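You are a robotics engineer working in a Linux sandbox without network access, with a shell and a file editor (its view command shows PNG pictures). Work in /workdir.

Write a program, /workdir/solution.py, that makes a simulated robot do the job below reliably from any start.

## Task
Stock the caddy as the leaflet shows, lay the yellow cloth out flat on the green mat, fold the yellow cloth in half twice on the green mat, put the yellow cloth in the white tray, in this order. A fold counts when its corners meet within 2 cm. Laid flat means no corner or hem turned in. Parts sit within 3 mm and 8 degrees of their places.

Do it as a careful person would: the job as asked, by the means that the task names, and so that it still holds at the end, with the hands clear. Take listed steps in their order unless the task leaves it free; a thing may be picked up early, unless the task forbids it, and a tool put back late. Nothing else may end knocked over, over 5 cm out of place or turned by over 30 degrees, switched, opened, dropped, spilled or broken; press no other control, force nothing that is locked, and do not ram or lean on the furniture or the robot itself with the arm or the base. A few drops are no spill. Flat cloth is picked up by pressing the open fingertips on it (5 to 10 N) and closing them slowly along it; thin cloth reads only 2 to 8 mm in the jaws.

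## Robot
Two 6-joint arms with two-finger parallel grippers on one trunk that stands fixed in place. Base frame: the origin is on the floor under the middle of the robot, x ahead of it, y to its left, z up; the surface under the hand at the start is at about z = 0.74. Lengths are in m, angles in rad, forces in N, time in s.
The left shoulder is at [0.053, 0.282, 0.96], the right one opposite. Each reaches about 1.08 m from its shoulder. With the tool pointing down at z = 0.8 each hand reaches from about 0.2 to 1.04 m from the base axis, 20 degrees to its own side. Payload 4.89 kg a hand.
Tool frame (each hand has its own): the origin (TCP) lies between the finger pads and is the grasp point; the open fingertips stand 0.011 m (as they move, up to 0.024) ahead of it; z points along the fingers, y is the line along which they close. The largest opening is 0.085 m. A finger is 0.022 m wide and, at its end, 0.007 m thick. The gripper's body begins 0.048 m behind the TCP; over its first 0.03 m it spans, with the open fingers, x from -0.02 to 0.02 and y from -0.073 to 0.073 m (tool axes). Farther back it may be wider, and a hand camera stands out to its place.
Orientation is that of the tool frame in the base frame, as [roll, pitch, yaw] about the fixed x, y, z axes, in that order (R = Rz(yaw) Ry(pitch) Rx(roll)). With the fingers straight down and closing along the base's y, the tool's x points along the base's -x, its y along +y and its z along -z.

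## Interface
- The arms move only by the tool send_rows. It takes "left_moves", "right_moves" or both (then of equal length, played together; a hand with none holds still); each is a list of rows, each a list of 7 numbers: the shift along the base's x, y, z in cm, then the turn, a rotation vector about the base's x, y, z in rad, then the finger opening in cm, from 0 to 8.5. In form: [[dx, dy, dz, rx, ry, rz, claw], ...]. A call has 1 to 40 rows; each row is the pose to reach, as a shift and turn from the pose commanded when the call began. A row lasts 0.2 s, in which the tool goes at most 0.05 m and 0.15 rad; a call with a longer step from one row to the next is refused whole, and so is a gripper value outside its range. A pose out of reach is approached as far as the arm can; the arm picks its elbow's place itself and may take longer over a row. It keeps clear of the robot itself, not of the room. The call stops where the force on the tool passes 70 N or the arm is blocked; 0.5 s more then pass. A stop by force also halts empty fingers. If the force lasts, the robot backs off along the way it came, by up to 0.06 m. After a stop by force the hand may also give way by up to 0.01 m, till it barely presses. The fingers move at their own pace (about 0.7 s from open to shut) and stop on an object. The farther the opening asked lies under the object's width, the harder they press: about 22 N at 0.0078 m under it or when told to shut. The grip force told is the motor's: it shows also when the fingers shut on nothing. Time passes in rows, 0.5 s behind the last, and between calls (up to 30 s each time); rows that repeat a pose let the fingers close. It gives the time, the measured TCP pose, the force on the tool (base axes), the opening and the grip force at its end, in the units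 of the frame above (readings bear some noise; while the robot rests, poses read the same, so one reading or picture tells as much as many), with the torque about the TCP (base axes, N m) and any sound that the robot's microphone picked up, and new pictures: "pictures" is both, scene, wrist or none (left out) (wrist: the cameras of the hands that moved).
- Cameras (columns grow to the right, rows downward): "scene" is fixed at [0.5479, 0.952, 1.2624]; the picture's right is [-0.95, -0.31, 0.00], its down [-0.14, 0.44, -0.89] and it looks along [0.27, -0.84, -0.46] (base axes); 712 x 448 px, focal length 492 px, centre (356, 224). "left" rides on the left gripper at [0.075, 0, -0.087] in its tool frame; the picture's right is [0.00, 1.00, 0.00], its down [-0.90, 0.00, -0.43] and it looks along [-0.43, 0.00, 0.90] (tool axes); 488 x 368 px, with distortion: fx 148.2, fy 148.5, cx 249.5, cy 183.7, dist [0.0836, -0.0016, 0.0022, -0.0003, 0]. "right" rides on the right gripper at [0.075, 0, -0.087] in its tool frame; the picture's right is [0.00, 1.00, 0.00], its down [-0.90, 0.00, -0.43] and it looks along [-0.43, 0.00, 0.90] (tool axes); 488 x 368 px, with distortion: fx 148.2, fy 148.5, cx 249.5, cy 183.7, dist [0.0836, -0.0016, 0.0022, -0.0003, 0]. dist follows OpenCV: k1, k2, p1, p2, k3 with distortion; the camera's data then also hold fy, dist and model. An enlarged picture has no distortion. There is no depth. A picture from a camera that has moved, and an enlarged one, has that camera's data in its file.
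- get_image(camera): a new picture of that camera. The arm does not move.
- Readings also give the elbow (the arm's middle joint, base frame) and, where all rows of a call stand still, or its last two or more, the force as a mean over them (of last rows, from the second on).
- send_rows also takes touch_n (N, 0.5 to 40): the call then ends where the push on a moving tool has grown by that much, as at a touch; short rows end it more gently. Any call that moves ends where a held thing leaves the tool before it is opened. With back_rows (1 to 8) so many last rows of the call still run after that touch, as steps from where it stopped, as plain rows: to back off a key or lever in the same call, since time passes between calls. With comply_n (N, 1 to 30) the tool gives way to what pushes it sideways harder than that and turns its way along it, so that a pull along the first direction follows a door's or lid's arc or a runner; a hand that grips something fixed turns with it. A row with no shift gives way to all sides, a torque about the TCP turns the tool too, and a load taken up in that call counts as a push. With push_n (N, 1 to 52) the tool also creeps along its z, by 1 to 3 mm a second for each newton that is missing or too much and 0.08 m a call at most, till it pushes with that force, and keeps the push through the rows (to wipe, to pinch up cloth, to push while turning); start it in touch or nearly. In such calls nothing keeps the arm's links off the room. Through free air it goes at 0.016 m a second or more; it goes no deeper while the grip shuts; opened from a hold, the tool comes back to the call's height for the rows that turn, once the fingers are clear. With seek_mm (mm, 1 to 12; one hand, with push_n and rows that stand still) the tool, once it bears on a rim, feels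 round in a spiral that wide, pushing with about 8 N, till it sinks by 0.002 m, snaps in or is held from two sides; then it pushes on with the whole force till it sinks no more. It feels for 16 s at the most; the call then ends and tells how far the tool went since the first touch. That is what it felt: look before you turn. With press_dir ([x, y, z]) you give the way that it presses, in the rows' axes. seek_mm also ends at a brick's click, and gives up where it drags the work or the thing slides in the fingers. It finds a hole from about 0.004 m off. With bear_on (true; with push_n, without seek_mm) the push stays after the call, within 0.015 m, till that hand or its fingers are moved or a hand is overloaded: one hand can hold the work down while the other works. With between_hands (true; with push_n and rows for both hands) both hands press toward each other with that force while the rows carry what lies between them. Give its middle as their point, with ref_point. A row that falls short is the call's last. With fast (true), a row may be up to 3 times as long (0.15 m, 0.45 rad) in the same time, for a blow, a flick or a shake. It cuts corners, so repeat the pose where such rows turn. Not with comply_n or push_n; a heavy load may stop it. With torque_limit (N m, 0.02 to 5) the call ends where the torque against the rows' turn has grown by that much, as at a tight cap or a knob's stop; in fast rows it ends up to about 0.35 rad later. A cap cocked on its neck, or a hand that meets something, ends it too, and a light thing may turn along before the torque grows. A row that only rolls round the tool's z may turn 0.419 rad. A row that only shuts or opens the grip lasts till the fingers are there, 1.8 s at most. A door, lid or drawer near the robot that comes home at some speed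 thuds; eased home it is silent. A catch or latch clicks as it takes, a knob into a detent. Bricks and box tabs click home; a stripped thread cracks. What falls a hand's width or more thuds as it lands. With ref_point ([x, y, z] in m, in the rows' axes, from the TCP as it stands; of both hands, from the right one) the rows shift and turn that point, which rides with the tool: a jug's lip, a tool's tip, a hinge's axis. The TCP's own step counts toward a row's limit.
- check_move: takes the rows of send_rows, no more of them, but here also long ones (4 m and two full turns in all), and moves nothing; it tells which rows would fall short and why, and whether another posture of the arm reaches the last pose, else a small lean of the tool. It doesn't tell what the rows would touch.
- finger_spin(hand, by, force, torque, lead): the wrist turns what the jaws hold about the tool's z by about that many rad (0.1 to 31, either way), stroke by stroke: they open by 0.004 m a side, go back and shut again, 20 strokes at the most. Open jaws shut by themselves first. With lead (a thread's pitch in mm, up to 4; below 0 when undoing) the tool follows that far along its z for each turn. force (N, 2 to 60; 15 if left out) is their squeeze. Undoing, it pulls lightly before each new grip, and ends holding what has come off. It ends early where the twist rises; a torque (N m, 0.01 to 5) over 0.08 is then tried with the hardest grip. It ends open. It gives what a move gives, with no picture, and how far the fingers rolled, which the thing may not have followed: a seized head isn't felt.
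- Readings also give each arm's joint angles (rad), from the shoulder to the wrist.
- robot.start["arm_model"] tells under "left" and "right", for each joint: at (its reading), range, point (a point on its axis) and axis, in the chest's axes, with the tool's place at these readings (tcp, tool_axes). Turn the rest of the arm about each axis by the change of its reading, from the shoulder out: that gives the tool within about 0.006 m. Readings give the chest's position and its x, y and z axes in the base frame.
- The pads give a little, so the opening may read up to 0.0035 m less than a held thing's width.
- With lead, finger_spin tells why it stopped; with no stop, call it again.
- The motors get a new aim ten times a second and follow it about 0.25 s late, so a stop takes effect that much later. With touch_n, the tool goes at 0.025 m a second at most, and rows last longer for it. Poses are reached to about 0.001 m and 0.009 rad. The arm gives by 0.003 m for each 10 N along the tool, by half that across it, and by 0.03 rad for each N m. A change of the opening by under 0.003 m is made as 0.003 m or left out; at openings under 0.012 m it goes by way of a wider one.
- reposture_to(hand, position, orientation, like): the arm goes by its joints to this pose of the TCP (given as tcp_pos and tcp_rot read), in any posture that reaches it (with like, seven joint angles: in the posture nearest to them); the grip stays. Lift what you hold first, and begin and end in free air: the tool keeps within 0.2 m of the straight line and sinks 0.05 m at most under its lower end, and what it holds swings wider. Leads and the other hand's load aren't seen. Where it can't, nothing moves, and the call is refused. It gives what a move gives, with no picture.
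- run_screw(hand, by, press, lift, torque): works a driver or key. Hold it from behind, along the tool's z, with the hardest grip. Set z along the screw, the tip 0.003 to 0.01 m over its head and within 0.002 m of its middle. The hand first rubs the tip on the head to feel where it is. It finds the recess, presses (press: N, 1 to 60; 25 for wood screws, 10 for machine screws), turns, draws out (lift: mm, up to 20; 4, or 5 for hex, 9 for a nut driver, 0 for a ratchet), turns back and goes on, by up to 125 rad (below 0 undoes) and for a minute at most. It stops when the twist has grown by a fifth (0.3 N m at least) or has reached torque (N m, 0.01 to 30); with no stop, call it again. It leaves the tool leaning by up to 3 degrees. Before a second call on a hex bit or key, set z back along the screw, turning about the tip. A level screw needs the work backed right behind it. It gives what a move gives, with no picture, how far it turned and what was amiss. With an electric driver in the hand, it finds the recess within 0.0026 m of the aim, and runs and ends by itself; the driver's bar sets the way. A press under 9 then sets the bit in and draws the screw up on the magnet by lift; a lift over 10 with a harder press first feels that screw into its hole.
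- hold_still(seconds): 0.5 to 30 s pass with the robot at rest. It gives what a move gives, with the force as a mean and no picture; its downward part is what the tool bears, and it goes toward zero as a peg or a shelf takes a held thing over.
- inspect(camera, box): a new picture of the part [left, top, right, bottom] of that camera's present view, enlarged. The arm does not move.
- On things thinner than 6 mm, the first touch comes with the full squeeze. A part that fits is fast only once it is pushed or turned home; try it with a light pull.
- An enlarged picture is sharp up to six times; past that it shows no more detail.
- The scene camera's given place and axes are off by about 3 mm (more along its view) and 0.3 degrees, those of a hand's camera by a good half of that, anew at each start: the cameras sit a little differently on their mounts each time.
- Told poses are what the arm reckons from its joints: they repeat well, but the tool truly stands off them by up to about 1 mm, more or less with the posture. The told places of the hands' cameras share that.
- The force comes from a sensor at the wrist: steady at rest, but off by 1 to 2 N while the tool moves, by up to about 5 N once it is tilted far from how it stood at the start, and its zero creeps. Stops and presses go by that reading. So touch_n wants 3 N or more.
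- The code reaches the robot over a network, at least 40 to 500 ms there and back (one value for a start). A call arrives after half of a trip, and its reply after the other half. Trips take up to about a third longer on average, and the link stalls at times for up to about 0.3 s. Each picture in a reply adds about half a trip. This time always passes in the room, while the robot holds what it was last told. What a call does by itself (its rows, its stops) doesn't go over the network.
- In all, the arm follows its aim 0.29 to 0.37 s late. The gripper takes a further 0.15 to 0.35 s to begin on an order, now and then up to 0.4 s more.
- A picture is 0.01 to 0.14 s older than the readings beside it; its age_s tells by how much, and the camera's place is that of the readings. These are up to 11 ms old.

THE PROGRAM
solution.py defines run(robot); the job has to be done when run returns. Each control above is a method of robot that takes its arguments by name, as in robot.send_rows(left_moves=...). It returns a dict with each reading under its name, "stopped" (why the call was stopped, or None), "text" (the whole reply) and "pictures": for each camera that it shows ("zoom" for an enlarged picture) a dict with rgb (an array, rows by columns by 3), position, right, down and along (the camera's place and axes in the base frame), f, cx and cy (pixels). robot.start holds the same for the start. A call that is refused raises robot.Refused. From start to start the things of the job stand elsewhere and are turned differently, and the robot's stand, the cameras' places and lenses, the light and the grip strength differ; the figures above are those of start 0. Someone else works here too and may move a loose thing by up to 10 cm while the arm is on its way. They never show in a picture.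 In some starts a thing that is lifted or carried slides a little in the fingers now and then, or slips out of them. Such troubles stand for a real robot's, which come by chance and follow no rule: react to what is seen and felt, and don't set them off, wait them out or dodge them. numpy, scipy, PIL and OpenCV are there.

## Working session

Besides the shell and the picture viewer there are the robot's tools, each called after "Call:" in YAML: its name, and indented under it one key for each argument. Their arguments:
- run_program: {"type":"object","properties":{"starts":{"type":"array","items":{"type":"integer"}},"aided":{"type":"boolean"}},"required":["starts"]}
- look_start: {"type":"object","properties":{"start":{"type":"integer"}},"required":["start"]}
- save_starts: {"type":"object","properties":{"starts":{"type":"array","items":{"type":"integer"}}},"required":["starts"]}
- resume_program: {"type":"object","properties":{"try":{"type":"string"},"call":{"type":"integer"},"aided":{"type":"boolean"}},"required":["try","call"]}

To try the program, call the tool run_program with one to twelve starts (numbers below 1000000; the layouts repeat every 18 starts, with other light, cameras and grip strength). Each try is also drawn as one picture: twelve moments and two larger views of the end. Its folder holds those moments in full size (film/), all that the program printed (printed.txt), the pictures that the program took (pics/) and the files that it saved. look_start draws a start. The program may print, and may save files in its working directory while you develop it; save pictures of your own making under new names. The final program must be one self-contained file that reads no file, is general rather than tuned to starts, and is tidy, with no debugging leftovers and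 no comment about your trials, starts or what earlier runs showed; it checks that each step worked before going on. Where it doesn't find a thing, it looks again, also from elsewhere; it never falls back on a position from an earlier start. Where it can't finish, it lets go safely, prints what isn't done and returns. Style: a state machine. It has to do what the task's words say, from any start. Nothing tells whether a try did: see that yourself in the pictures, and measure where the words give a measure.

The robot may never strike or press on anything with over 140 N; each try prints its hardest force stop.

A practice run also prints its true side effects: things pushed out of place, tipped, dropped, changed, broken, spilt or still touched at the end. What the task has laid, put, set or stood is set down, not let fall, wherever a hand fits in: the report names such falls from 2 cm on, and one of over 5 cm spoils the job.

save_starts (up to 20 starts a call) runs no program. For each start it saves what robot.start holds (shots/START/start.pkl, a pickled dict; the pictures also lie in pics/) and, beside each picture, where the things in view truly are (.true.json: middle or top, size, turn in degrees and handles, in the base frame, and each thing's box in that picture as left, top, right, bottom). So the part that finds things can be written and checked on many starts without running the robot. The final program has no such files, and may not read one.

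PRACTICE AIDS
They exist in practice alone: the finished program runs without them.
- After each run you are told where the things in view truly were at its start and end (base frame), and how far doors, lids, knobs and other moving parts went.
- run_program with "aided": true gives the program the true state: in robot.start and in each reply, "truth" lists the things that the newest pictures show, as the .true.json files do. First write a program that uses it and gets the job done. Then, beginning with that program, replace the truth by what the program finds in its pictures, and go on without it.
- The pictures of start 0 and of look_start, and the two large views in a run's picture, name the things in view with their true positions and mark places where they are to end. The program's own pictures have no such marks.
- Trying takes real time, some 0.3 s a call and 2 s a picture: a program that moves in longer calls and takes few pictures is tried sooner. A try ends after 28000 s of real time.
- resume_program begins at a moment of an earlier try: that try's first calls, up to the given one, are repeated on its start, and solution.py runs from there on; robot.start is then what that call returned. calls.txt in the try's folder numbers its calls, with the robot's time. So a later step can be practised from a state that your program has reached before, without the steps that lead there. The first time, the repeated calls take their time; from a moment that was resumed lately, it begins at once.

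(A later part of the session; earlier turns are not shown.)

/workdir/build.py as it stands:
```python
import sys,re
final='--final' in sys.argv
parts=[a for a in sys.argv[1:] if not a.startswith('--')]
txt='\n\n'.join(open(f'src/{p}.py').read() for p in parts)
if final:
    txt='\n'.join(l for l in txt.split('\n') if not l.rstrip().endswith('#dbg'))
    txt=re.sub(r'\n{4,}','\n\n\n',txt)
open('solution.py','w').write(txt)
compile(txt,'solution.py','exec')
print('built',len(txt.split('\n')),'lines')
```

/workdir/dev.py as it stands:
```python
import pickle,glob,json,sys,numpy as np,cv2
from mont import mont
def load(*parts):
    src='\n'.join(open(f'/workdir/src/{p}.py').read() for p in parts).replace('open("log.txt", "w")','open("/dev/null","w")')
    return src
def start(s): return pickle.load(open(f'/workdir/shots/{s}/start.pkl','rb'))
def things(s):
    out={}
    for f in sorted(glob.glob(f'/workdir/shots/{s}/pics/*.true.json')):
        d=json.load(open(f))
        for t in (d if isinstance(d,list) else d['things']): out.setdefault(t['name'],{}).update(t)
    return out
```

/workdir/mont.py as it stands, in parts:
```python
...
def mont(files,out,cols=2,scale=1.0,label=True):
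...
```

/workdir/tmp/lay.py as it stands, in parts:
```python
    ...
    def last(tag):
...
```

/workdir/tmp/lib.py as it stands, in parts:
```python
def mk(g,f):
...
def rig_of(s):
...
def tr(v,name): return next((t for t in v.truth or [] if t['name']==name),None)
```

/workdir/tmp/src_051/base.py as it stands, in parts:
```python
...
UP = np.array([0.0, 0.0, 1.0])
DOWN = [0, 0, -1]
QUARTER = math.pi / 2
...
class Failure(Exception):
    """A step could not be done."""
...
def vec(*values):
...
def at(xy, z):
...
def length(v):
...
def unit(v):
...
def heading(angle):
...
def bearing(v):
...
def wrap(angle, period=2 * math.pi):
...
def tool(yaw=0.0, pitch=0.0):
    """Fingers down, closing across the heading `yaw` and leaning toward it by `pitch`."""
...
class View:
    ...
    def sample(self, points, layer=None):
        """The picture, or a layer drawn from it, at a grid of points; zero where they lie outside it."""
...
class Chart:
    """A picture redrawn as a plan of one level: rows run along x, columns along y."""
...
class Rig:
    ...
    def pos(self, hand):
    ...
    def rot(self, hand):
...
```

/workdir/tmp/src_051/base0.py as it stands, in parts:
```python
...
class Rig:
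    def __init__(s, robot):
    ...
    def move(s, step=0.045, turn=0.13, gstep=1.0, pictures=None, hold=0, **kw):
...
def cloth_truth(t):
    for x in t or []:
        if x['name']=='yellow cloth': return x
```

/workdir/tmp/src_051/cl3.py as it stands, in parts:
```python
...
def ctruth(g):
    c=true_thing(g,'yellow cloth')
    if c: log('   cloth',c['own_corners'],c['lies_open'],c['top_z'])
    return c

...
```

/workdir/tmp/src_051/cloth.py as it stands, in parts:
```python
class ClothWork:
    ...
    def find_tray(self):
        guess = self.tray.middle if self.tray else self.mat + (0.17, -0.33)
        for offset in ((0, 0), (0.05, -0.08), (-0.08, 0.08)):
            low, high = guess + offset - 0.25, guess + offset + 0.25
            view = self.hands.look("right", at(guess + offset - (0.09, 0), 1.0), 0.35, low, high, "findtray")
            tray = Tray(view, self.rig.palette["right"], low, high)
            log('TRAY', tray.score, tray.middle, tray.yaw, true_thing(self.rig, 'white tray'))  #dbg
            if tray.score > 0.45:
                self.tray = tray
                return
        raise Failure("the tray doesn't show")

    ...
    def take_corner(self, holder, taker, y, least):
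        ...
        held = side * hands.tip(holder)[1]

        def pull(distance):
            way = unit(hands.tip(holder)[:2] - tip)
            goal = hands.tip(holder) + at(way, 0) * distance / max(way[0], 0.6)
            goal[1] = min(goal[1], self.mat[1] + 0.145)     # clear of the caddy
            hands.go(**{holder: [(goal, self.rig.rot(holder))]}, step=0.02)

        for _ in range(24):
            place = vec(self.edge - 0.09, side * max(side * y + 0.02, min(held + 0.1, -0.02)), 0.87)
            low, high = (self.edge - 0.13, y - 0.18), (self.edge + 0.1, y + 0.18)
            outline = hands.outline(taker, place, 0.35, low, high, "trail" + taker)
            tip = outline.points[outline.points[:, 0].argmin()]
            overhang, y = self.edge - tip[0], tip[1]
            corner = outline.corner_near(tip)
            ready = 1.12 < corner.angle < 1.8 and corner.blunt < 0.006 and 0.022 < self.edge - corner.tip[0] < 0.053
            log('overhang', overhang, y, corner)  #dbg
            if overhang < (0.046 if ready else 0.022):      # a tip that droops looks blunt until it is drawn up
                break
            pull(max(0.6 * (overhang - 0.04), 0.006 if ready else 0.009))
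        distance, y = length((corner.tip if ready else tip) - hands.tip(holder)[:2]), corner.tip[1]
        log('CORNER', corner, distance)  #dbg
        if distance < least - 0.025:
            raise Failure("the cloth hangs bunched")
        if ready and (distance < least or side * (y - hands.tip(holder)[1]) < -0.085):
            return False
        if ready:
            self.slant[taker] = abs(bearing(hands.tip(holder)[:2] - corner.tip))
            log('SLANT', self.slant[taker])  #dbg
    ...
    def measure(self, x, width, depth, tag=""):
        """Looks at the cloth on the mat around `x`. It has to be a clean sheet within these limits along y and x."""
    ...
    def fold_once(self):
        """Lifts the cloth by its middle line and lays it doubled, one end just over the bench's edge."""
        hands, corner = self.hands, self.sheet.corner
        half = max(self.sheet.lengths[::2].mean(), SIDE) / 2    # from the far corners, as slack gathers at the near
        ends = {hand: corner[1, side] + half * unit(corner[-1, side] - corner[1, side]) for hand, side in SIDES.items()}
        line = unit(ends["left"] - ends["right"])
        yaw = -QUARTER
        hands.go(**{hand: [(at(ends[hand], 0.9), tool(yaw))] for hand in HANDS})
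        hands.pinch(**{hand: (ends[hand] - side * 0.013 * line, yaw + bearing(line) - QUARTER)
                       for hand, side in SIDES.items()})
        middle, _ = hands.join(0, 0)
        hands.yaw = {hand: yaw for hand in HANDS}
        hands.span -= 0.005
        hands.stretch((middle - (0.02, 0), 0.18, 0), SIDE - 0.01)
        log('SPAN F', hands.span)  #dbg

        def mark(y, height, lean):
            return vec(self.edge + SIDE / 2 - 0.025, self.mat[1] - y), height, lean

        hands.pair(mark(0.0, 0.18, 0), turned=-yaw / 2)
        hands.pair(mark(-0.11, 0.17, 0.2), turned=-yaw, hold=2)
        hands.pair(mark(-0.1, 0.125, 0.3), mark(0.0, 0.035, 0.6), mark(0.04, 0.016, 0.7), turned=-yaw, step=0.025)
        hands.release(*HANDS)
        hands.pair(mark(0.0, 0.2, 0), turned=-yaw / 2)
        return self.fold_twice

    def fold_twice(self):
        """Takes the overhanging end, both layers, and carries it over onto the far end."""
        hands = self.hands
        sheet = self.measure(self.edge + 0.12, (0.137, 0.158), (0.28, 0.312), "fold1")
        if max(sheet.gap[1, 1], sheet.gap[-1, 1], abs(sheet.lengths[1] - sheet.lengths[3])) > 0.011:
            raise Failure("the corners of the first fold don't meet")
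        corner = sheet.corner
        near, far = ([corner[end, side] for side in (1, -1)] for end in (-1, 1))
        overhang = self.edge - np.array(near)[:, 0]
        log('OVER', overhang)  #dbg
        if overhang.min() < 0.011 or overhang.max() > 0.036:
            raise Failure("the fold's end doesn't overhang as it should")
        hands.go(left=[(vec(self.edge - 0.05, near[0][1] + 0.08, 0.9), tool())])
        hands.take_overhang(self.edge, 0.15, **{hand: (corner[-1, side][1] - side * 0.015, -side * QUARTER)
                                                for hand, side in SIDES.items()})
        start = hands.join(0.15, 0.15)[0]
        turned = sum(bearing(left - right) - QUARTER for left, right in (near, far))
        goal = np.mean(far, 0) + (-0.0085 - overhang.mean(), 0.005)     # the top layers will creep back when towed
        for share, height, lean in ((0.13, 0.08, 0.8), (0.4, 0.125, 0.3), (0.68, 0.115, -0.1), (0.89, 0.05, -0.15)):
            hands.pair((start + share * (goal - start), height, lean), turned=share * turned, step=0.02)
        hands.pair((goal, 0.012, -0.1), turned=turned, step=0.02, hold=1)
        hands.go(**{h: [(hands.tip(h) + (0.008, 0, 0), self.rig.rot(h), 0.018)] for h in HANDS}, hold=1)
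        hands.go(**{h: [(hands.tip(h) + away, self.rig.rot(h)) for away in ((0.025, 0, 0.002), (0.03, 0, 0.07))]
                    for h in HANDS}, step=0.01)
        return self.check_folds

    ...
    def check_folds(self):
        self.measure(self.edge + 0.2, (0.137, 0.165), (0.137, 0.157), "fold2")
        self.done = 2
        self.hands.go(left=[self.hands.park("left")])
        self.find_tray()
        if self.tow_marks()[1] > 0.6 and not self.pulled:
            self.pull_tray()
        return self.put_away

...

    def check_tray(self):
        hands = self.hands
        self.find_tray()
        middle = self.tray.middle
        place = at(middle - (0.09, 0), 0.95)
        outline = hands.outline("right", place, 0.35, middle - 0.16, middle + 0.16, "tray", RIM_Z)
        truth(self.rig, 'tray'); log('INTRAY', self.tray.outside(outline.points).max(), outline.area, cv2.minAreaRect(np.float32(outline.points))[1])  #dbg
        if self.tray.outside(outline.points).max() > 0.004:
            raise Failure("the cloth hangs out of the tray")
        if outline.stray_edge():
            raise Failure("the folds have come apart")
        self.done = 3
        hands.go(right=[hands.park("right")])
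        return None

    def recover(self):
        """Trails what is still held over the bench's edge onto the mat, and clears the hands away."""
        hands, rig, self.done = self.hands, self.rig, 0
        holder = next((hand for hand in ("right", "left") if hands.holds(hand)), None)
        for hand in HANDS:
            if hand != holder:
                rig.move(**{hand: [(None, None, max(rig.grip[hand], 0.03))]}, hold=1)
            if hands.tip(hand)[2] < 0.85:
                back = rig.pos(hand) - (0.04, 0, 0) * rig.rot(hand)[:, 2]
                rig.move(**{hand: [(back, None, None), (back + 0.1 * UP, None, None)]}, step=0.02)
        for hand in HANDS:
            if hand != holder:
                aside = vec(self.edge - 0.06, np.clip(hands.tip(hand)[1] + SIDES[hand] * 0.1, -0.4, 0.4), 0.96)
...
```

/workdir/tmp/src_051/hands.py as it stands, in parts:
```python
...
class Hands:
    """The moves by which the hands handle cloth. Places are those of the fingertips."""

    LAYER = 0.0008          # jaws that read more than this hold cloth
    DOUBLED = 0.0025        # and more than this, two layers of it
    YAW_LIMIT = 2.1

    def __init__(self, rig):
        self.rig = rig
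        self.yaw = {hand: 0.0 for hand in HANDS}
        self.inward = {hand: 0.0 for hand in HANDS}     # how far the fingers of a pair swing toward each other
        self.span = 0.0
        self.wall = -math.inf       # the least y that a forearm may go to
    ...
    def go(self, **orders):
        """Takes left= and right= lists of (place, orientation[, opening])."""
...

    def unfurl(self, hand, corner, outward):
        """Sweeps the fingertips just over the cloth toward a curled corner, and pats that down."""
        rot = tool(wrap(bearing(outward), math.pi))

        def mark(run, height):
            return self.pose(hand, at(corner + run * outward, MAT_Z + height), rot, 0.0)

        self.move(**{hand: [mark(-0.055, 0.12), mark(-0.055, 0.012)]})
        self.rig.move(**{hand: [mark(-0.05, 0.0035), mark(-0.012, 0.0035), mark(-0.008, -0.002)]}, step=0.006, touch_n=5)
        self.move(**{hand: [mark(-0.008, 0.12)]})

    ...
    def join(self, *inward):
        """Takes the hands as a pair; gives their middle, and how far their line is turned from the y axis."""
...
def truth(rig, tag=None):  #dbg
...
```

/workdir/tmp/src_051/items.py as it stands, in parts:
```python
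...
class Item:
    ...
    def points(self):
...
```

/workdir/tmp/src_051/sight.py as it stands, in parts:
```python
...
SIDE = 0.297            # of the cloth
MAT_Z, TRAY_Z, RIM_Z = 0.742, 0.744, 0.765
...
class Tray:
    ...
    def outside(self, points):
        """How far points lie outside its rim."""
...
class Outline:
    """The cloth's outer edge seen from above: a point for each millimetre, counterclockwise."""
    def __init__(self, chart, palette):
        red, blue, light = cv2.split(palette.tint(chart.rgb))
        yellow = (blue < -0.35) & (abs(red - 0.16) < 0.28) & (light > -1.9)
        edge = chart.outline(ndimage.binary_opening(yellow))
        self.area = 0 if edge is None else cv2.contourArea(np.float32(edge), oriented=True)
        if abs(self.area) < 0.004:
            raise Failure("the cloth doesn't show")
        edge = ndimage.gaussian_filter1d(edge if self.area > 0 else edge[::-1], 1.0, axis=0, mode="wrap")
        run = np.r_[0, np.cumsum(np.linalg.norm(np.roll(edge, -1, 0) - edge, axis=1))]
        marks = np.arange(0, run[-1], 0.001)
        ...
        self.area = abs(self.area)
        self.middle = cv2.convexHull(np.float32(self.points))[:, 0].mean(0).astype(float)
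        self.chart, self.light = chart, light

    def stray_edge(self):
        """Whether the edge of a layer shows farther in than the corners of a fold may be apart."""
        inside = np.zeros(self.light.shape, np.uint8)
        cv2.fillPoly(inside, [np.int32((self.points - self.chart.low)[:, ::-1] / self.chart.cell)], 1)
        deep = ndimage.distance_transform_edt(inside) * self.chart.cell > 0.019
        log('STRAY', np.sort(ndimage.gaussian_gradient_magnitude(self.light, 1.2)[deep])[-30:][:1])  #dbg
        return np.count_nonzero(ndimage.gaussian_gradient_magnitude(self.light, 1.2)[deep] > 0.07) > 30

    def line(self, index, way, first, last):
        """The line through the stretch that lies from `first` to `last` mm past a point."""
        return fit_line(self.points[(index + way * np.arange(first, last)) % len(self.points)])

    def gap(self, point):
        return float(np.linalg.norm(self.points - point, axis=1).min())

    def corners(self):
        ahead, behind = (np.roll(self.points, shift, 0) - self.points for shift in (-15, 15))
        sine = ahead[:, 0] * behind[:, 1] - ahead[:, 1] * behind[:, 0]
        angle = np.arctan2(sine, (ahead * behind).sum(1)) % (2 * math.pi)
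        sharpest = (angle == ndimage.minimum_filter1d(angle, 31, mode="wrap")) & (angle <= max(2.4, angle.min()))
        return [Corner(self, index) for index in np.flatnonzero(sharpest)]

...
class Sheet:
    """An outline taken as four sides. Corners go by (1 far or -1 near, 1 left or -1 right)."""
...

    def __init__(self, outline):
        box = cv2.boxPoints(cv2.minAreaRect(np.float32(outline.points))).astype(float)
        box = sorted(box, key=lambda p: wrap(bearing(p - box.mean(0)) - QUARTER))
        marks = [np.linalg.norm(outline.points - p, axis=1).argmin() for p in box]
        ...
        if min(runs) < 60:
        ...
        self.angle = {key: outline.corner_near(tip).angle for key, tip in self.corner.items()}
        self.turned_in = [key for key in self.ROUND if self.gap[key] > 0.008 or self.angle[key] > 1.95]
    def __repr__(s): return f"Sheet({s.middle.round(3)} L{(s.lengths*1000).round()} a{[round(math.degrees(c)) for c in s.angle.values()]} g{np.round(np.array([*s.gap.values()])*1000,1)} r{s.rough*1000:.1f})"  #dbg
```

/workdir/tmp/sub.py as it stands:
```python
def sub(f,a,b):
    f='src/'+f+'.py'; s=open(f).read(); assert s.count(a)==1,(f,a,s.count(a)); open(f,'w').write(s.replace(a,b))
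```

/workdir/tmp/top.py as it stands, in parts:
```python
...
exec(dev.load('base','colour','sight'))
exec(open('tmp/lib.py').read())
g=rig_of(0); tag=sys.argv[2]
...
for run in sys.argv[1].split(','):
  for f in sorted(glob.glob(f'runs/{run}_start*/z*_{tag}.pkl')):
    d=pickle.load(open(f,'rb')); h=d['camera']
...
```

View /workdir/tmp/m.png

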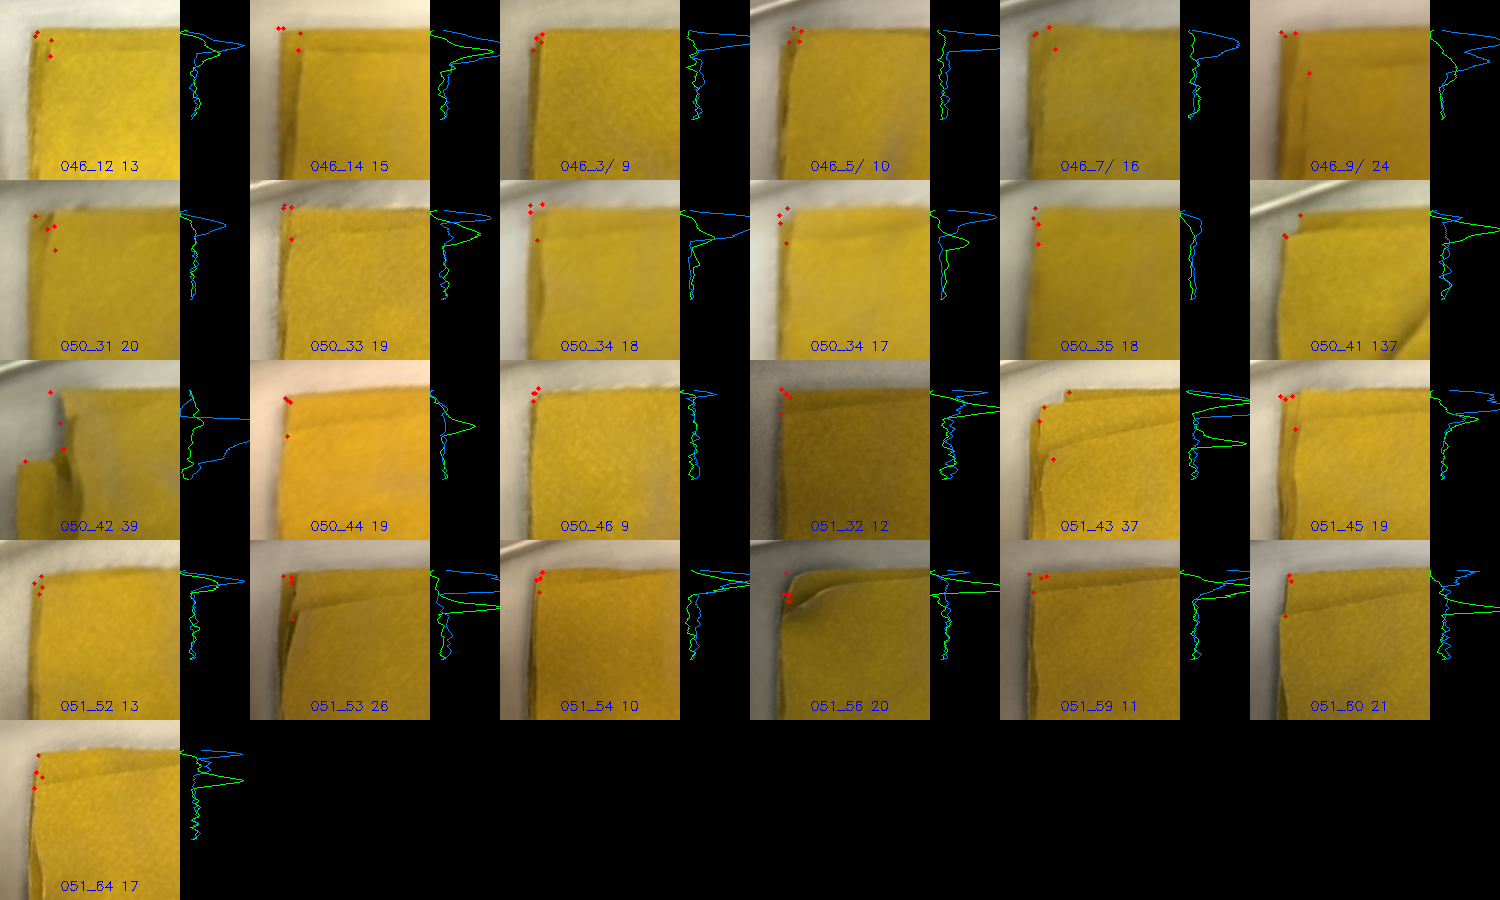

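```bash
cd /workdir && cat > tmp/e52.py <<'EOF'
import sys; sys.path.insert(0,'tmp')
from sub import sub
# ---- sight
sub('sight','''        self.chart, self.light = chart, light

    def stray_edge(self):
        """Whether the edge of a layer shows farther in than the corners of a fold may be apart."""
        inside = np.zeros(self.light.shape, np.uint8)
        cv2.fillPoly(inside, [np.int32((self.points - self.chart.low)[:, ::-1] / self.chart.cell)], 1)
        deep = ndimage.distance_transform_edt(inside) * self.chart.cell > 0.019
        log('STRAY', np.sort(ndimage.gaussian_gradient_magnitude(self.light, 1.2)[deep])[-30:][:1])  #dbg
        return np.count_nonzero(ndimage.gaussian_gradient_magnitude(self.light, 1.2)[deep] > 0.07) > 30
''','''        self.chart, self.light = chart, light
        inside = np.zeros(light.shape, np.uint8)
        cv2.fillPoly(inside, [np.int32((self.points - chart.low)[:, ::-1] / chart.cell)], 1)
        self.depth = ndimage.distance_transform_edt(inside) * chart.cell

    def stray_edge(self):
        """Whether the edge of a layer shows farther in than the corners of a fold may be apart."""
        steepness = ndimage.gaussian_gradient_magnitude(self.light, 1.2)[self.depth > 0.019]
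        log('STRAY', np.sort(steepness)[-30:][:1])  #dbg
        return np.count_nonzero(steepness > 0.07) > 30

    def inner_edge(self, tip, outward, along):
        """How far behind a corner's tip the top layer ends. Its edge runs about `along` and shades the layer below."""
        rise = np.dstack(np.gradient(ndimage.gaussian_filter(self.light, 0.6))) @ -outward * (self.depth > 0.003)
        insets, runs = np.arange(0, 0.04, 0.0005), np.arange(0.015, 0.055, 0.001)
        slant, inset, run = np.meshgrid(np.arange(-0.24, 0.13, 0.04), insets, runs, indexing="ij")
        lines = tip - (inset + slant * run)[..., None] * outward - run[..., None] * along
        cells = np.moveaxis(lines - self.chart.low, -1, 0) / self.chart.cell
        score = ndimage.map_coordinates(rise, cells, order=1).mean(2).max(0)
        peaks = (score == ndimage.maximum_filter1d(score, 9)) & (score > max(0.02, 0.25 * score.max()))
        log('INNER', ' '.join('%d:%.3f' % (i / 2, score[i]) for i in np.flatnonzero((score == ndimage.maximum_filter1d(score, 9)) & (score > 0.01))))  #dbg
        return insets[peaks].max(initial=0)
''')
sub('sight','''    def __init__(self, outline):
        box = cv2.boxPoints(cv2.minAreaRect(np.float32(outline.points))).astype(float)
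        box = sorted(box, key=lambda p: wrap(bearing(p - box.mean(0)) - QUARTER))''','''    def __init__(self, outline, yaw=0.0):
        self.outline = outline
        box = cv2.boxPoints(cv2.minAreaRect(np.float32(outline.points))).astype(float)
        box = sorted(box, key=lambda p: wrap(bearing(p - box.mean(0)) - yaw - QUARTER))''')
sub('sight','''self.angle[key] > 1.95]
''','''self.angle[key] > 1.95]

    def shortfall(self, end, side):
        """How far the top layer ends short of a corner, as a vector along each of the two sides that lead there."""
        tip = self.corner[end, side]
        ways = unit(tip - self.corner[-end, side]), unit(tip - self.corner[end, -side])
        return [outward * self.outline.inner_edge(tip, outward, along) for outward, along in (ways, ways[::-1])]
''')
# ---- hands
sub('hands','DOUBLED = 0.0025        #','DOUBLED = 0.00225       #')
sub('hands','''    def unfurl(self''','''    def drag(self, hand, spot, shift, rot):
        """Presses the shut fingertips on the cloth and draws its top layer along."""
        self.go(**{hand: [(at(spot, MAT_Z + height), rot, 0.0) for height in (0.09, 0.04, 0.017)]}, hold=1)
        self.rig.move(**{hand: [(None, None, None)] * 7}, push_n=4, press_dir=DOWN)
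        log('DRAG', self.tip(hand), shift)  #dbg
        self.rig.move(**{hand: [(self.rig.pos(hand) + at(shift, 0), None, None)]}, step=0.006, hold=1,
                      push_n=4, press_dir=DOWN)
        self.go(**{hand: [(self.tip(hand) + 0.08 * UP, self.rig.rot(hand))]})

    def unfurl(self''')
# ---- cloth
sub('cloth','''        for _ in range(24):
            place =''','''        dragged = False
        for _ in range(24):
            place =''')
sub('cloth','''            ready = 1.12 < corner.angle < 1.8 and corner.blunt < 0.006 and 0.022 < self.edge - corner.tip[0] < 0.053
            log('overhang', overhang, y, corner)  #dbg
            if overhang < (0.046 if ready else 0.022):      # a tip that droops looks blunt until it is drawn up
                break
            pull(max(0.6 * (overhang - 0.04), 0.006 if ready else 0.009))
''','''            square = 1.12 < corner.angle < 1.95 and corner.blunt < 0.006 and abs(corner.tip[0] - tip[0]) < 0.01
            ready = square and 0.022 < self.edge - corner.tip[0] < 0.053
            log('overhang', overhang, y, corner)  #dbg
            if overhang > (0.046 if ready else 0.022):      # a tip that droops looks blunt until it is drawn up
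                pull(max(0.6 * (overhang - 0.04), 0.006 if ready else 0.009))
            elif square and not (ready or dragged) and overhang > -0.035:
                dragged, shift = True, vec(overhang - 0.038, 0)
                band = outline.points[abs(outline.points[:, 0] - tip[0] - 0.05) < 0.002]
                hands.go(**{holder: [(hands.tip(holder) + at(shift, 0), self.rig.rot(holder))]}, step=0.02)
                hands.drag(taker, (band.min(0) + band.max(0)) / 2, shift, tool(0, 0.5))
            else:
                break
''')
sub('cloth','''        half = max(self.sheet.lengths[::2].mean(), SIDE) / 2    # from the far corners, as slack gathers at the near
''','''        half = SIDE / 2 - 0.002     # from the far corners, as slack gathers at the near
''')
sub('cloth','self.edge + SIDE / 2 - 0.025,','self.edge + SIDE / 2 - 0.024,')
sub('cloth','''        if max(sheet.gap[1, 1], sheet.gap[-1, 1], abs(sheet.lengths[1] - sheet.lengths[3])) > 0.011:''',
'''        if max(sheet.gap[1, 1], abs(sheet.lengths[1] - sheet.lengths[3])) > 0.0085 or sheet.gap[-1, 1] > 0.011:''')
sub('cloth','''        self.measure(self.edge + 0.2, (0.137, 0.165), (0.137, 0.157), "fold2")
''','''        sheet = self.measure(self.edge + 0.2, (0.137, 0.165), (0.137, 0.157), "fold2")
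        log('SHORT', sheet.shortfall(1, 1))  #dbg
        if length(sum(sheet.shortfall(1, 1))) > 0.019:
            raise Failure("the corners of the second fold don't meet")
''')
sub('cloth','''    def check_tray(self):
        hands = self.hands
        self.find_tray()
        middle = self.tray.middle
        place = at(middle - (0.09, 0), 0.95)
        outline = hands.outline("right", place, 0.35, middle - 0.16, middle + 0.16, "tray", RIM_Z)
        truth(self.rig, 'tray'); log('INTRAY', self.tray.outside(outline.points).max(), outline.area, cv2.minAreaRect(np.float32(outline.points))[1])  #dbg
        if self.tray.outside(outline.points).max() > 0.004:
            raise Failure("the cloth hangs out of the tray")
        if outline.stray_edge():
            raise Failure("the folds have come apart")
        self.done = 3
''','''    def check_tray(self):
        middle = self.find_tray().middle
        place = at(middle - (0.09, 0), 0.95)
        outline = self.hands.outline("right", place, 0.35, middle - 0.16, middle + 0.16, "tray", RIM_Z)
        truth(self.rig, 'tray'); log('INTRAY', self.tray.outside(outline.points).max(), outline.area, cv2.minAreaRect(np.float32(outline.points))[1])  #dbg
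        if self.tray.outside(outline.points).max() > 0.004:
            raise Failure("the cloth hangs out of the tray")
        return self.even_corners

    def even_corners(self):
        """Towing draws the top layer back from the open corner, so a fingertip slides it home again."""
        hands, tray = self.hands, self.tray
        place = at(tray.middle + (0.11, 0) + 0.2 * heading(tray.yaw + 2.25), 0.93)
        for drags_left in (2, 1, 0):
            outline = hands.outline("right", place, 0.35, tray.middle - 0.14, tray.middle + 0.14, "even", MAT_Z + 0.006)
            sheet = Sheet(outline, tray.yaw)
            lengthwise, crosswise = sheet.shortfall(-1, 1)
            truth(self.rig, 'even'); log('EVEN', sheet, length(lengthwise), length(crosswise))  #dbg
            if length(crosswise) < 0.009 or not drags_left:
                break
            tip = sheet.corner[-1, 1] - lengthwise - crosswise
            hands.drag("right", tip + 0.035 * unit(sheet.middle - tip), crosswise - 0.003 * unit(crosswise),
                       tool(tray.yaw))
        if length(lengthwise + crosswise) > 0.021 or outline.stray_edge():
            raise Failure("the folds have come apart")
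        self.done = 3
''')
sub('cloth','''                self.tray = tray
                return
''','''                self.tray = tray
                return tray
''')
EOF
python3 tmp/e52.py && python3 build.py base colour sight hands cloth main clear exp24
cat > tmp/top2.py <<'EOF'
import sys; sys.path.insert(0,'.')
import dev,glob,pickle
exec(dev.load('base','colour','sight'))
exec(open('tmp/lib.py').read())
g=rig_of(0); tag=sys.argv[2]
said=[]
def log(*a): said.append(a)
ims=[]
for run in sys.argv[1].split(','):
  for f in sorted(glob.glob(f'runs/{run}_start*/z*_{tag}.pkl')):
    d=pickle.load(open(f,'rb')); h=d['camera']
    v=mk(g,f); c=tr(v,'yellow cloth')
    if not c: continue
    p=np.array(c['own_corners']); gap=max(length(a-b) for a in p for b in p)
    m=np.array(c.get('middle') or c.get('centre'))[:2]
    z=MAT_Z+(0.001 if tag=='fold2' else 0.006)
    try:
        o=Outline(Chart(v,m-0.14,m+0.14,z),g.palette[h]); s=Sheet(o,0.15*(tag!='fold2'))
    except Exception as e: print(f,e); continue
    key,ku,kv=((-1,1),(-1,-1),(1,1)) if tag!='fold2' else ((1,1),(-1,1),(1,-1))
    K=s.corner[key]; u,w=unit(K-s.corner[ku]),unit(K-s.corner[kv])
    p=p[np.argsort(p[:,2],kind='stable')]
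    im=cv2.resize(v.sample(np.concatenate([K-np.arange(-0.015,0.075,0.0005)[:,None,None]*u-np.arange(-0.015,0.075,0.0005)[None,:,None]*w,np.full((180,180,1),z)],-1))[:,:,::-1],(180,180))
    said.clear(); du,dv=o.inner_edge(K,u,w),o.inner_edge(K,w,u)
    for q in p: cv2.circle(im,(int(30+(K-q[:2])@w*2000),int(30+(K-q[:2])@u*2000)),2,(0,0,255),-1)
    cv2.circle(im,(int(30+dv*2000),int(30+du*2000)),4,(255,0,0),1)
    print(f[5:].replace('start','').split('_'+tag)[0].ljust(12),'%3d'%(gap*1000),'u',np.round((K-p[:,:2])@u*1000).astype(int),'v',np.round((K-p[:,:2])@w*1000).astype(int),'-> %d %d'%(du*1000,dv*1000),'| u',said[0][1],'| v',said[1][1])
    cv2.putText(im,f[5:16].replace('start','')+' %d'%(gap*1000),(60,170),0,0.45,(255,0,0),1); ims.append(im)
dev.mont(ims,'tmp/m.png',8,1.0)
EOF
python3 tmp/top2.py 050,051 tray | cut -c1-170; python3 tmp/top2.py 050,051 fold2 | cut -c1-170; grep -h '^TRAY' runs/05[01]*/log.txt | awk '{print $2}' | sort -n | head -8
```

```text
built 1239 lines
050_31/z238   20 u [ 3 20  7  9] v [ 3 13 13  9] -> 0 10 | u  | v 10:0.040
050_33/z249   19 u [-3 -2 -2 14] v [3 2 6 6] -> 12 7 | u 12:0.035 | v 7:0.049
050_34/z245   18 u [-3  0 -4 14] v [1 1 7 4] -> 16 5 | u 16:0.023 | v 5:0.090
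050_34/z445   17 u [ 2  6 -1 16] v [0 1 4 4] -> 18 4 | u 18:0.024 | v 4:0.054 15:0.015
050_35/z237   18 u [ 4  7 -1 17] v [2 4 3 5] -> 0 0 | u  | v 12:0.011
050_41/z254  137 u [  2  12  13 121] v [11  3  4 93] -> 10 0 | u 10:0.065 39:0.010 | v 35:0.011
050_42/z216   39 u [35 29  1 16] v [-2 17 10 15] -> 0 22 | u 21:0.013 | v 5:0.011 8:0.011 15:0.080 22:0.108
050_44/z232   19 u [ 4  6  5 23] v [3 6 5 4] -> 20 0 | u 20:0.032 | v 
050_46/z229    9 u [ 1 -1  5  1] v [2 4 2 3] -> 0 0 | u  | v 5:0.010
051_32/z370   12 u [ 2  4  0 12] v [4 6 1 1] -> 12 10 | u 12:0.065 31:0.013 35:0.013 | v 0:0.034 10:0.021 26:0.012 31:0.014 39:0.016
051_43/z408   37 u [ 1 16  8 34] v [20  5  8 12] -> 32 16 | u 7:0.051 32:0.051 | v 5:0.067 13:0.068 16:0.067
051_45/z503   19 u [ 3  5  3 19] v [1 3 7 8] -> 16 14 | u 16:0.034 | v 9:0.068 14:0.049
051_52/z540   13 u [ 6  3 12  8] v [2 6 5 6] -> 9 7 | u 9:0.026 | v 7:0.050
051_53/z441   26 u [ 3  7  4 25] v [2 6 6 7] -> 21 14 | u 21:0.062 | v 14:0.213 30:0.010 38:0.010
051_54/z514   10 u [ 4  1  5 11] v [5 6 3 4] -> 8 13 | u 8:0.055 | v 4:0.078 13:0.029 18:0.011
051_56/z733   20 u [12 12  2 16] v [2 4 3 5] -> 12 0 | u 12:0.091 25:0.012 31:0.010 | v 1:0.014 10:0.014 14:0.015
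051_59/z474   11 u [ 4  3  2 11] v [6 9 0 2] -> 10 8 | u 10:0.081 | v 2:0.100 8:0.031
051_60/z439   21 u [ 3  6  3 23] v [5 6 5 3] -> 23 0 | u 23:0.064 | v 11:0.010
051_64/z472   17 u [11 13  2 19] v [3 6 4 3] -> 18 1 | u 18:0.048 | v 1:0.021 7:0.015 13:0.018
050_31/z213   15 u [1 9 8 1] v [ 6 11  6  4] -> 7 0 | u 7:0.075 | v 
050_33/z224   14 u [ 2  6 -2 10] v [8 6 3 4] -> 9 0 | u 9:0.111 | v 
050_34/z220   13 u [ 7 12  4 17] v [8 5 3 4] -> 12 0 | u 12:0.136 | v 
050_34/z421   15 u [15  5 20 18] v [6 4 5 5] -> 20 0 | u 20:0.130 38:0.012 | v 32:0.010
050_35/z212   15 u [ 9 11 -2  7] v [7 9 0 1] -> 4 0 | u 4:0.048 | v 
050_36/z192   14 u [6 6 2 7] v [11  9  2  3] -> 0 0 | u  | v 
050_37/z197   20 u [25 29  8 23] v [13 10  9  9] -> 14 0 | u 14:0.103 | v 
050_41/z223  132 u [ -1   6   3 110] v [24 12  6 91] -> 0 0 | u 4:0.012 | v 
050_42/z191   15 u [ 9 11  1 15] v [ 5  6 -3  1] -> 10 0 | u 10:0.066 | v 
050_44/z208   13 u [ 5  8  3 15] v [10 11  3  3] -> 11 0 | u 11:0.098 | v 
050_46/z205   10 u [1 0 2 4] v [ 4  6 -1  0] -> 0 0 | u  | v 39:0.010
051_32/z346   11 u [ 7 10  1  6] v [8 7 0 1] -> 0 0 | u  | v 
051_43/z384   32 u [-3 10  1 23] v [20  2  0  4] -> 19 0 | u 19:0.115 | v 
051_45/z479   11 u [6 8 1 6] v [6 6 2 2] -> 0 0 | u  | v 
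051_47/z393   25 u [27  4 29 18] v [13  2 11 12] -> 0 0 | u  | v 
051_52/z516   12 u [8 1 4 5] v [ 8 12  3  4] -> 0 0 | u  | v 4:0.019
051_53/z417   15 u [ 7 10  2  8] v [6 9 2 7] -> 0 0 | u  | v 
051_54/z490    7 u [6 6 0 4] v [8 9 3 4] -> 0 0 | u  | v 
051_56/z703   24 u [18 18  8 17] v [7 8 5 9] -> 0 0 | u  | v 
051_59/z441   11 u [10 11  6  5] v [10 11  0  5] -> 0 0 | u  | v 
051_60/z415   13 u [ 9 12  1 12] v [10  9  2  2] -> 10 0 | u 10:0.095 | v 
051_64/z448   16 u [ 3 18 19 10] v [4 8 7 2] -> 5 0 | u 5:0.078 | v 
0.4437
0.4862
0.5674
0.5679
0.5863
0.5934
0.6183
0.632
```

```bash
cd /workdir && cat > tmp/e53.py <<'EOF'
import sys; sys.path.insert(0,'tmp')
from sub import sub
s=open('src/sight.py').read()
a=s.index('        insets, runs = np.arange'); b=s.index('    def line(self')
s=s[:a]+'''        slants, insets = np.arange(-0.2, 0.13, 0.04), np.arange(0, 0.04, 0.0005)
        slant, inset, run = np.meshgrid(slants, insets, np.arange(-0.02, 0.02, 0.001), indexing="ij")
        lines = tip - (inset + slant * run)[..., None] * outward - (0.035 + run)[..., None] * along
        cells = np.moveaxis(lines - self.chart.low, -1, 0) / self.chart.cell
        scores = ndimage.map_coordinates(rise, cells, order=1).mean(2)
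        best = scores.max(0)
        peaks = (best == ndimage.maximum_filter1d(best, 9)) & (best > max(0.02, 0.25 * best.max()))
        log('INNER', ' '.join('%d:%.3f' % (i / 2, best[i]) for i in np.flatnonzero((best == ndimage.maximum_filter1d(best, 9)) & (best > 0.01))))  #dbg
        return (insets - 0.03 * slants[scores.argmax(0)])[peaks].max(initial=0)

'''+s[b:]
open('src/sight.py','w').write(s)
EOF
python3 tmp/e53.py; python3 tmp/top2.py 050,051 tray | cut -c1-170; python3 tmp/top2.py 050,051 fold2 | cut -c1-90; grep -H '^TRAY' runs/05[01]*/log.txt | sort -k2 -n | head -5 | cut -c1-260
```

```text
050_31/z238   20 u [ 3 20  7  9] v [ 3 13 13  9] -> 0 9 | u  | v 6:0.040
050_33/z249   19 u [-3 -2 -2 14] v [3 2 6 6] -> 12 6 | u 11:0.035 | v 2:0.049
050_34/z245   18 u [-3  0 -4 14] v [1 1 7 4] -> 15 5 | u 11:0.023 | v 6:0.089
050_34/z445   17 u [ 2  6 -1 16] v [0 1 4 4] -> 17 3 | u 13:0.024 | v 4:0.054
050_35/z237   18 u [ 4  7 -1 17] v [2 4 3 5] -> 0 0 | u  | v 7:0.011
050_41/z254  137 u [  2  12  13 121] v [11  3  4 93] -> 10 0 | u 9:0.065 | v 
050_42/z216   39 u [35 29  1 16] v [-2 17 10 15] -> 0 22 | u 12:0.013 | v 9:0.011 21:0.108 34:0.012
050_44/z232   19 u [ 4  6  5 23] v [3 6 5 4] -> 19 0 | u 16:0.033 | v 
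050_46/z229    9 u [ 1 -1  5  1] v [2 4 2 3] -> 0 0 | u  | v 
051_32/z370   12 u [ 2  4  0 12] v [4 6 1 1] -> 11 9 | u 8:0.064 36:0.013 | v 2:0.034 5:0.021 12:0.014 17:0.012 22:0.012 29:0.011 35:0.014 39:0.016
051_43/z408   37 u [ 1 16  8 34] v [20  5  8 12] -> 29 12 | u 4:0.051 23:0.049 | v 7:0.068
051_45/z503   19 u [ 3  5  3 19] v [1 3 7 8] -> 15 9 | u 13:0.034 | v 8:0.068
051_52/z540   13 u [ 6  3 12  8] v [2 6 5 6] -> 8 6 | u 4:0.026 | v 4:0.051
051_53/z441   26 u [ 3  7  4 25] v [2 6 6 7] -> 20 11 | u 16:0.063 | v 1:0.050 5:0.204 34:0.010
051_54/z514   10 u [ 4  1  5 11] v [5 6 3 4] -> 7 4 | u 5:0.053 | v 3:0.076 23:0.011
051_56/z733   20 u [12 12  2 16] v [2 4 3 5] -> 11 0 | u 7:0.089 26:0.012 | v 0:0.017 10:0.014
051_59/z474   11 u [ 4  3  2 11] v [6 9 0 2] -> 9 2 | u 7:0.080 | v 2:0.100
051_60/z439   21 u [ 3  6  3 23] v [5 6 5 3] -> 22 0 | u 16:0.064 | v 10:0.011
051_64/z472   17 u [11 13  2 19] v [3 6 4 3] -> 17 0 | u 13:0.047 | v 1:0.029 6:0.018
050_31/z213   15 u [1 9 8 1] v [ 6 11  6  4] -> 5 0 | u 6:0.075 | v 
050_33/z224   14 u [ 2  6 -2 10] v [8 6 3 4] -> 8 0 | u 7:0.113 | v 
050_34/z220   13 u [ 7 12  4 17] v [8 5 3 4] -> 12 0 | u 8:0.134 | v 
050_34/z421   15 u [15  5 20 18] v [6 4 5 5] -> 18 0 | u 14:0.128 | v 33:0.010
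050_35/z212   15 u [ 9 11 -2  7] v [7 9 0 1] -> 3 0 | u 4:0.048 | v 37:0.010
050_36/z192   14 u [6 6 2 7] v [11  9  2  3] -> 0 0 | u  | v 
050_37/z197   20 u [25 29  8 23] v [13 10  9  9] -> 13 0 | u 8:0.102 | v 
050_41/z223  132 u [ -1   6   3 110] v [24 12  6 91] -> 0 0 | u 2:0.012 | v 
050_42/z191   15 u [ 9 11  1 15] v [ 5  6 -3  1] -> 10 0 | u 8:0.064 | v 
050_44/z208   13 u [ 5  8  3 15] v [10 11  3  3] -> 10 0 | u 7:0.101 | v 
050_46/z205   10 u [1 0 2 4] v [ 4  6 -1  0] -> 0 0 | u  | v 38:0.011
051_32/z346   11 u [ 7 10  1  6] v [8 7 0 1] -> 0 0 | u  | v 
051_43/z384   32 u [-3 10  1 23] v [20  2  0  4] -> 18 0 | u 15:0.112 | v 
051_45/z479   11 u [6 8 1 6] v [6 6 2 2] -> 0 0 | u  | v 
051_47/z393   25 u [27  4 29 18] v [13  2 11 12] -> 0 0 | u  | v 
051_52/z516   12 u [8 1 4 5] v [ 8 12  3  4] -> 0 4 | u  | v 3:0.022
051_53/z417   15 u [ 7 10  2  8] v [6 9 2 7] -> 0 0 | u  | v 
051_54/z490    7 u [6 6 0 4] v [8 9 3 4] -> 0 0 | u  | v 
051_56/z703   24 u [18 18  8 17] v [7 8 5 9] -> 0 0 | u  | v 
051_59/z441   11 u [10 11  6  5] v [10 11  0  5] -> 0 0 | u  | v 
051_60/z415   13 u [ 9 12  1 12] v [10  9  2  2] -> 9 0 | u 6:0.097 | v 
051_64/z448   16 u [ 3 18 19 10] v [4 8 7 2] -> 5 0 | u 4:0.085 | v 
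runs/051_start59/log.txt:TRAY 0.4437 [ 1.0568 -0.3793] 0.4146 {'name': 'white tray', 'top': [1.057, -0.38, 0.744], 'size': [0.21, 0.21], 'yaw': -67.0}
runs/050_start31/log.txt:TRAY 0.4862 [ 1.0002 -0.3119] -0.2854 {'name': 'white tray', 'top': [1.002, -0.316, 0.744], 'size': [0.21, 0.21], 'yaw': -107.0}
runs/051_start59/log.txt:TRAY 0.5674 [ 1.0927 -0.3653] 0.3946 {'name': 'white tray', 'top': [1.092, -0.367, 0.744], 'size': [0.21, 0.21], 'yaw': -68.0}
runs/051_start59/log.txt:TRAY 0.5679 [ 1.0566 -0.3779] 0.3946 {'name': 'white tray', 'top': [1.057, -0.38, 0.744], 'size': [0.21, 0.21], 'yaw': -67.0}
runs/050_start35/log.txt:TRAY 0.5863 [ 0.947  -0.3456] 0.2346 {'name': 'white tray', 'top': [0.947, -0.345, 0.744], 'size': [0.21, 0.21], 'yaw': -77.0}
```

```bash
cd /workdir && python3 - <<'EOF'
import sys; sys.path.insert(0,'tmp')
from sub import sub
sub('cloth','tray.score > 0.45','tray.score > 0.4')
sub('main','PATIENCE = 2  #dbg','PATIENCE, LATE = 4, 300  #dbg')
sub('main','''        if in_a_row > 3 or''','''        if in_a_row and job.rig.last["time"] > LATE: return False  #dbg
        if in_a_row > 3 or''')
EOF
cat tmp/mock.py; python3 build.py base colour sight hands cloth main clear exp24; grep -n "STATE" runs/051_start45/log.txt | tr '\n' ' '
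```

```text
import sys; sys.path.insert(0,'.')
import dev,glob,pickle,re
exec(dev.load('base','colour','items','stock','sight','hands','cloth','main').replace('open(f"z{self.calls:03d}_{tag}.pkl", "wb")','open("/dev/null","wb")'))
d=sys.argv[1]; first=sys.argv[2]
fs=sorted(glob.glob(d+'/z*.pkl'),key=lambda f:int(f.split('/')[-1][1:].split('_')[0]))
Z=[(f,pickle.load(open(f,'rb'))) for f in fs]; Z=[z for z in Z if z[1]['camera']!='scene']
tags=[f.split('/')[-1].split('_',1)[1][:-4] for f,_ in Z]
def log(*a):
    if not str(a[0]).startswith('  '):
        with np.printoptions(precision=4,suppress=True): print(*[str(x)[:150] for x in a])
class R:
    start=dev.start(0); Refused=KeyError
    def __init__(s): s.last=dict(s.start); s.last['text']=''; s.i=tags.index(first)-1; s.n=0
    def send_rows(s,**k):
        L=dict(s.last)
        for h in HANDS:
            rows=k.get(h+'_moves')
            if not rows: continue
            a=np.array([[0]*7]+rows); assert np.linalg.norm(np.diff(a[:,:3],axis=0),axis=1).max()<5.01
            r=a[-1]; L[h+'_tcp_pos']=list(np.array(L[h+'_tcp_pos'])+r[:3]/100)
            L[h+'_tcp_rot']=list((Rotation.from_rotvec(r[3:6])*Rotation.from_euler('xyz',L[h+'_tcp_rot'])).as_euler('xyz'))
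            L[h+'_grip_width']=max(r[6]/100,0.004); L['time']+=0.2*len(rows)
        L['stopped']=None; s.last=L; return L
    def inspect(s,camera,box):
        if camera=='scene': return dict(pictures=dict(zoom=None))
        while Z[s.i][1]['camera']!=camera: s.i+=1
        z=Z[s.i][1]; s.i+=1; return dict(pictures=dict(zoom=z['pic']),truth=z['truth'])
r=R(); g=Rig(r); job=ClothWork(g); L=open(d+'/log.txt').read()
n=[float(x) for x in re.findall(r'-?\d+\.\d*',re.search('BENCH[^{]*',L)[0])]; job.mat,job.edge=vec(*n[:2]),n[2]; job.hands.wall=n[1]-0.55
state=getattr(job,sys.argv[3])
while state:
    print('STATE',state.__name__); state=state()
built 1241 lines
3:STATE begin 0.0 8:STATE survey 3.2 30:STATE examine 24.9 31:STATE locate 24.9 36:STATE take 29.1 45:STATE put 40.1 58:STATE locate 55.0 68:STATE take 57.7 77:STATE put 67.4 90:STATE locate 80.5 101:STATE take 83.2 110:STATE put 93.1 123:STATE locate 106.5 132:STATE take 110.1 141:STATE put 119.3 154:STATE locate 134.1 164:STATE take 137.0 173:STATE put 145.7 186:STATE locate 159.1 194:STATE take 163.9 203:STATE put 172.4 216:STATE locate 185.3 223:STATE take 188.2 232:STATE put 198.1 245:STATE locate 211.0 252:STATE take 214.6 261:STATE put 224.2 274:STATE locate 237.9 275:STATE inspect 237.9 286:STATE begin 241.0 298:STATE pick_up 251.4 313:STATE first_corner 271.3 359:STATE second_corner 312.9 399:STATE third_corner 359.1 459:STATE recover 404.4 468:STATE pick_up 428.0 483:STATE first_corner 448.1 578:STATE second_corner 522.2 644:STATE third_corner 578.5 682:STATE lay_out 625.5 708:STATE check_flat 659.5 719:STATE fold_once 667.9 738:STATE fold_twice 707.1 773:STATE check_folds 743.9 789:STATE put_away 758.9 816:STATE check_tray 802.2 
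```

```bash
cd /workdir && sed -e 's/z=Z\[s.i\]\[1\]; s.i+=1;/z=Z[s.i][1]; s.i=min(s.i+1,len(Z)-1);/' -i tmp/mock.py && timeout 200 python3 tmp/mock.py runs/050_start44 flat check_flat 2>&1 | tail -25 | cut -c1-200
```

```text
INNER 
TRAY 0.9617875218391418 [ 0.9594 -0.3935] 0.014601836602552432 {'name': 'white tray', 'top': [0.958, -0.396, 0.744], 'size': [0.21, 0.21], 'yaw': -89.0}
STATE put_away
TOWGRIP 0.004 0.12
RES grip [4, 5, 6, 13, 17, 17] [[0.864, 0.019, 0.743], [0.861, 0.018, 0.745], [0.864, 0.023, 0.746], [0.848, 0.019, 0.748]] 0.21 0.777
STATE check_tray
TRAY 0.8101159334182739 [ 0.9599 -0.393 ] 0.014601836602552432 {'name': 'white tray', 'top': [0.958, -0.396, 0.744], 'size': [0.21, 0.21], 'yaw': -89.0}
RES tray [2, 3, 3, 18, 19, 20] [[0.904, -0.312, 0.745], [0.906, -0.314, 0.747], [0.905, -0.313, 0.748], [0.901, -0.331, 0.75]] 0.25 0.774
INTRAY -0.03362389567861154 0.017825998311280955 (0.1420244425535202, 0.1450156420469284)
STATE even_corners
INNER 
INNER 16:0.033
RES even [2, 3, 3, 18, 19, 20] [[0.904, -0.312, 0.745], [0.906, -0.314, 0.747], [0.905, -0.313, 0.748], [0.901, -0.331, 0.75]] 0.25 0.774
EVEN Sheet([ 0.968 -0.393] L[130. 147. 154. 141.] a[99, 91, 91, 89] g[3.5 2.8 7.2 5.6] r4.0) 0.0 0.0196
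DRAG [ 0.9256 -0.3517  0.759 ] [0.0009 0.0166]
INNER 
INNER 16:0.033
RES even [2, 3, 3, 18, 19, 20] [[0.904, -0.312, 0.745], [0.906, -0.314, 0.747], [0.905, -0.313, 0.748], [0.901, -0.331, 0.75]] 0.25 0.774
EVEN Sheet([ 0.968 -0.393] L[130. 147. 154. 141.] a[99, 91, 91, 89] g[3.5 2.8 7.2 5.6] r4.0) 0.0 0.0196
DRAG [ 0.9256 -0.3517  0.759 ] [0.0009 0.0166]
INNER 
INNER 16:0.033
RES even [2, 3, 3, 18, 19, 20] [[0.904, -0.312, 0.745], [0.906, -0.314, 0.747], [0.905, -0.313, 0.748], [0.901, -0.331, 0.75]] 0.25 0.774
EVEN Sheet([ 0.968 -0.393] L[130. 147. 154. 141.] a[99, 91, 91, 89] g[3.5 2.8 7.2 5.6] r4.0) 0.0 0.0196
STRAY [0.0239]
```

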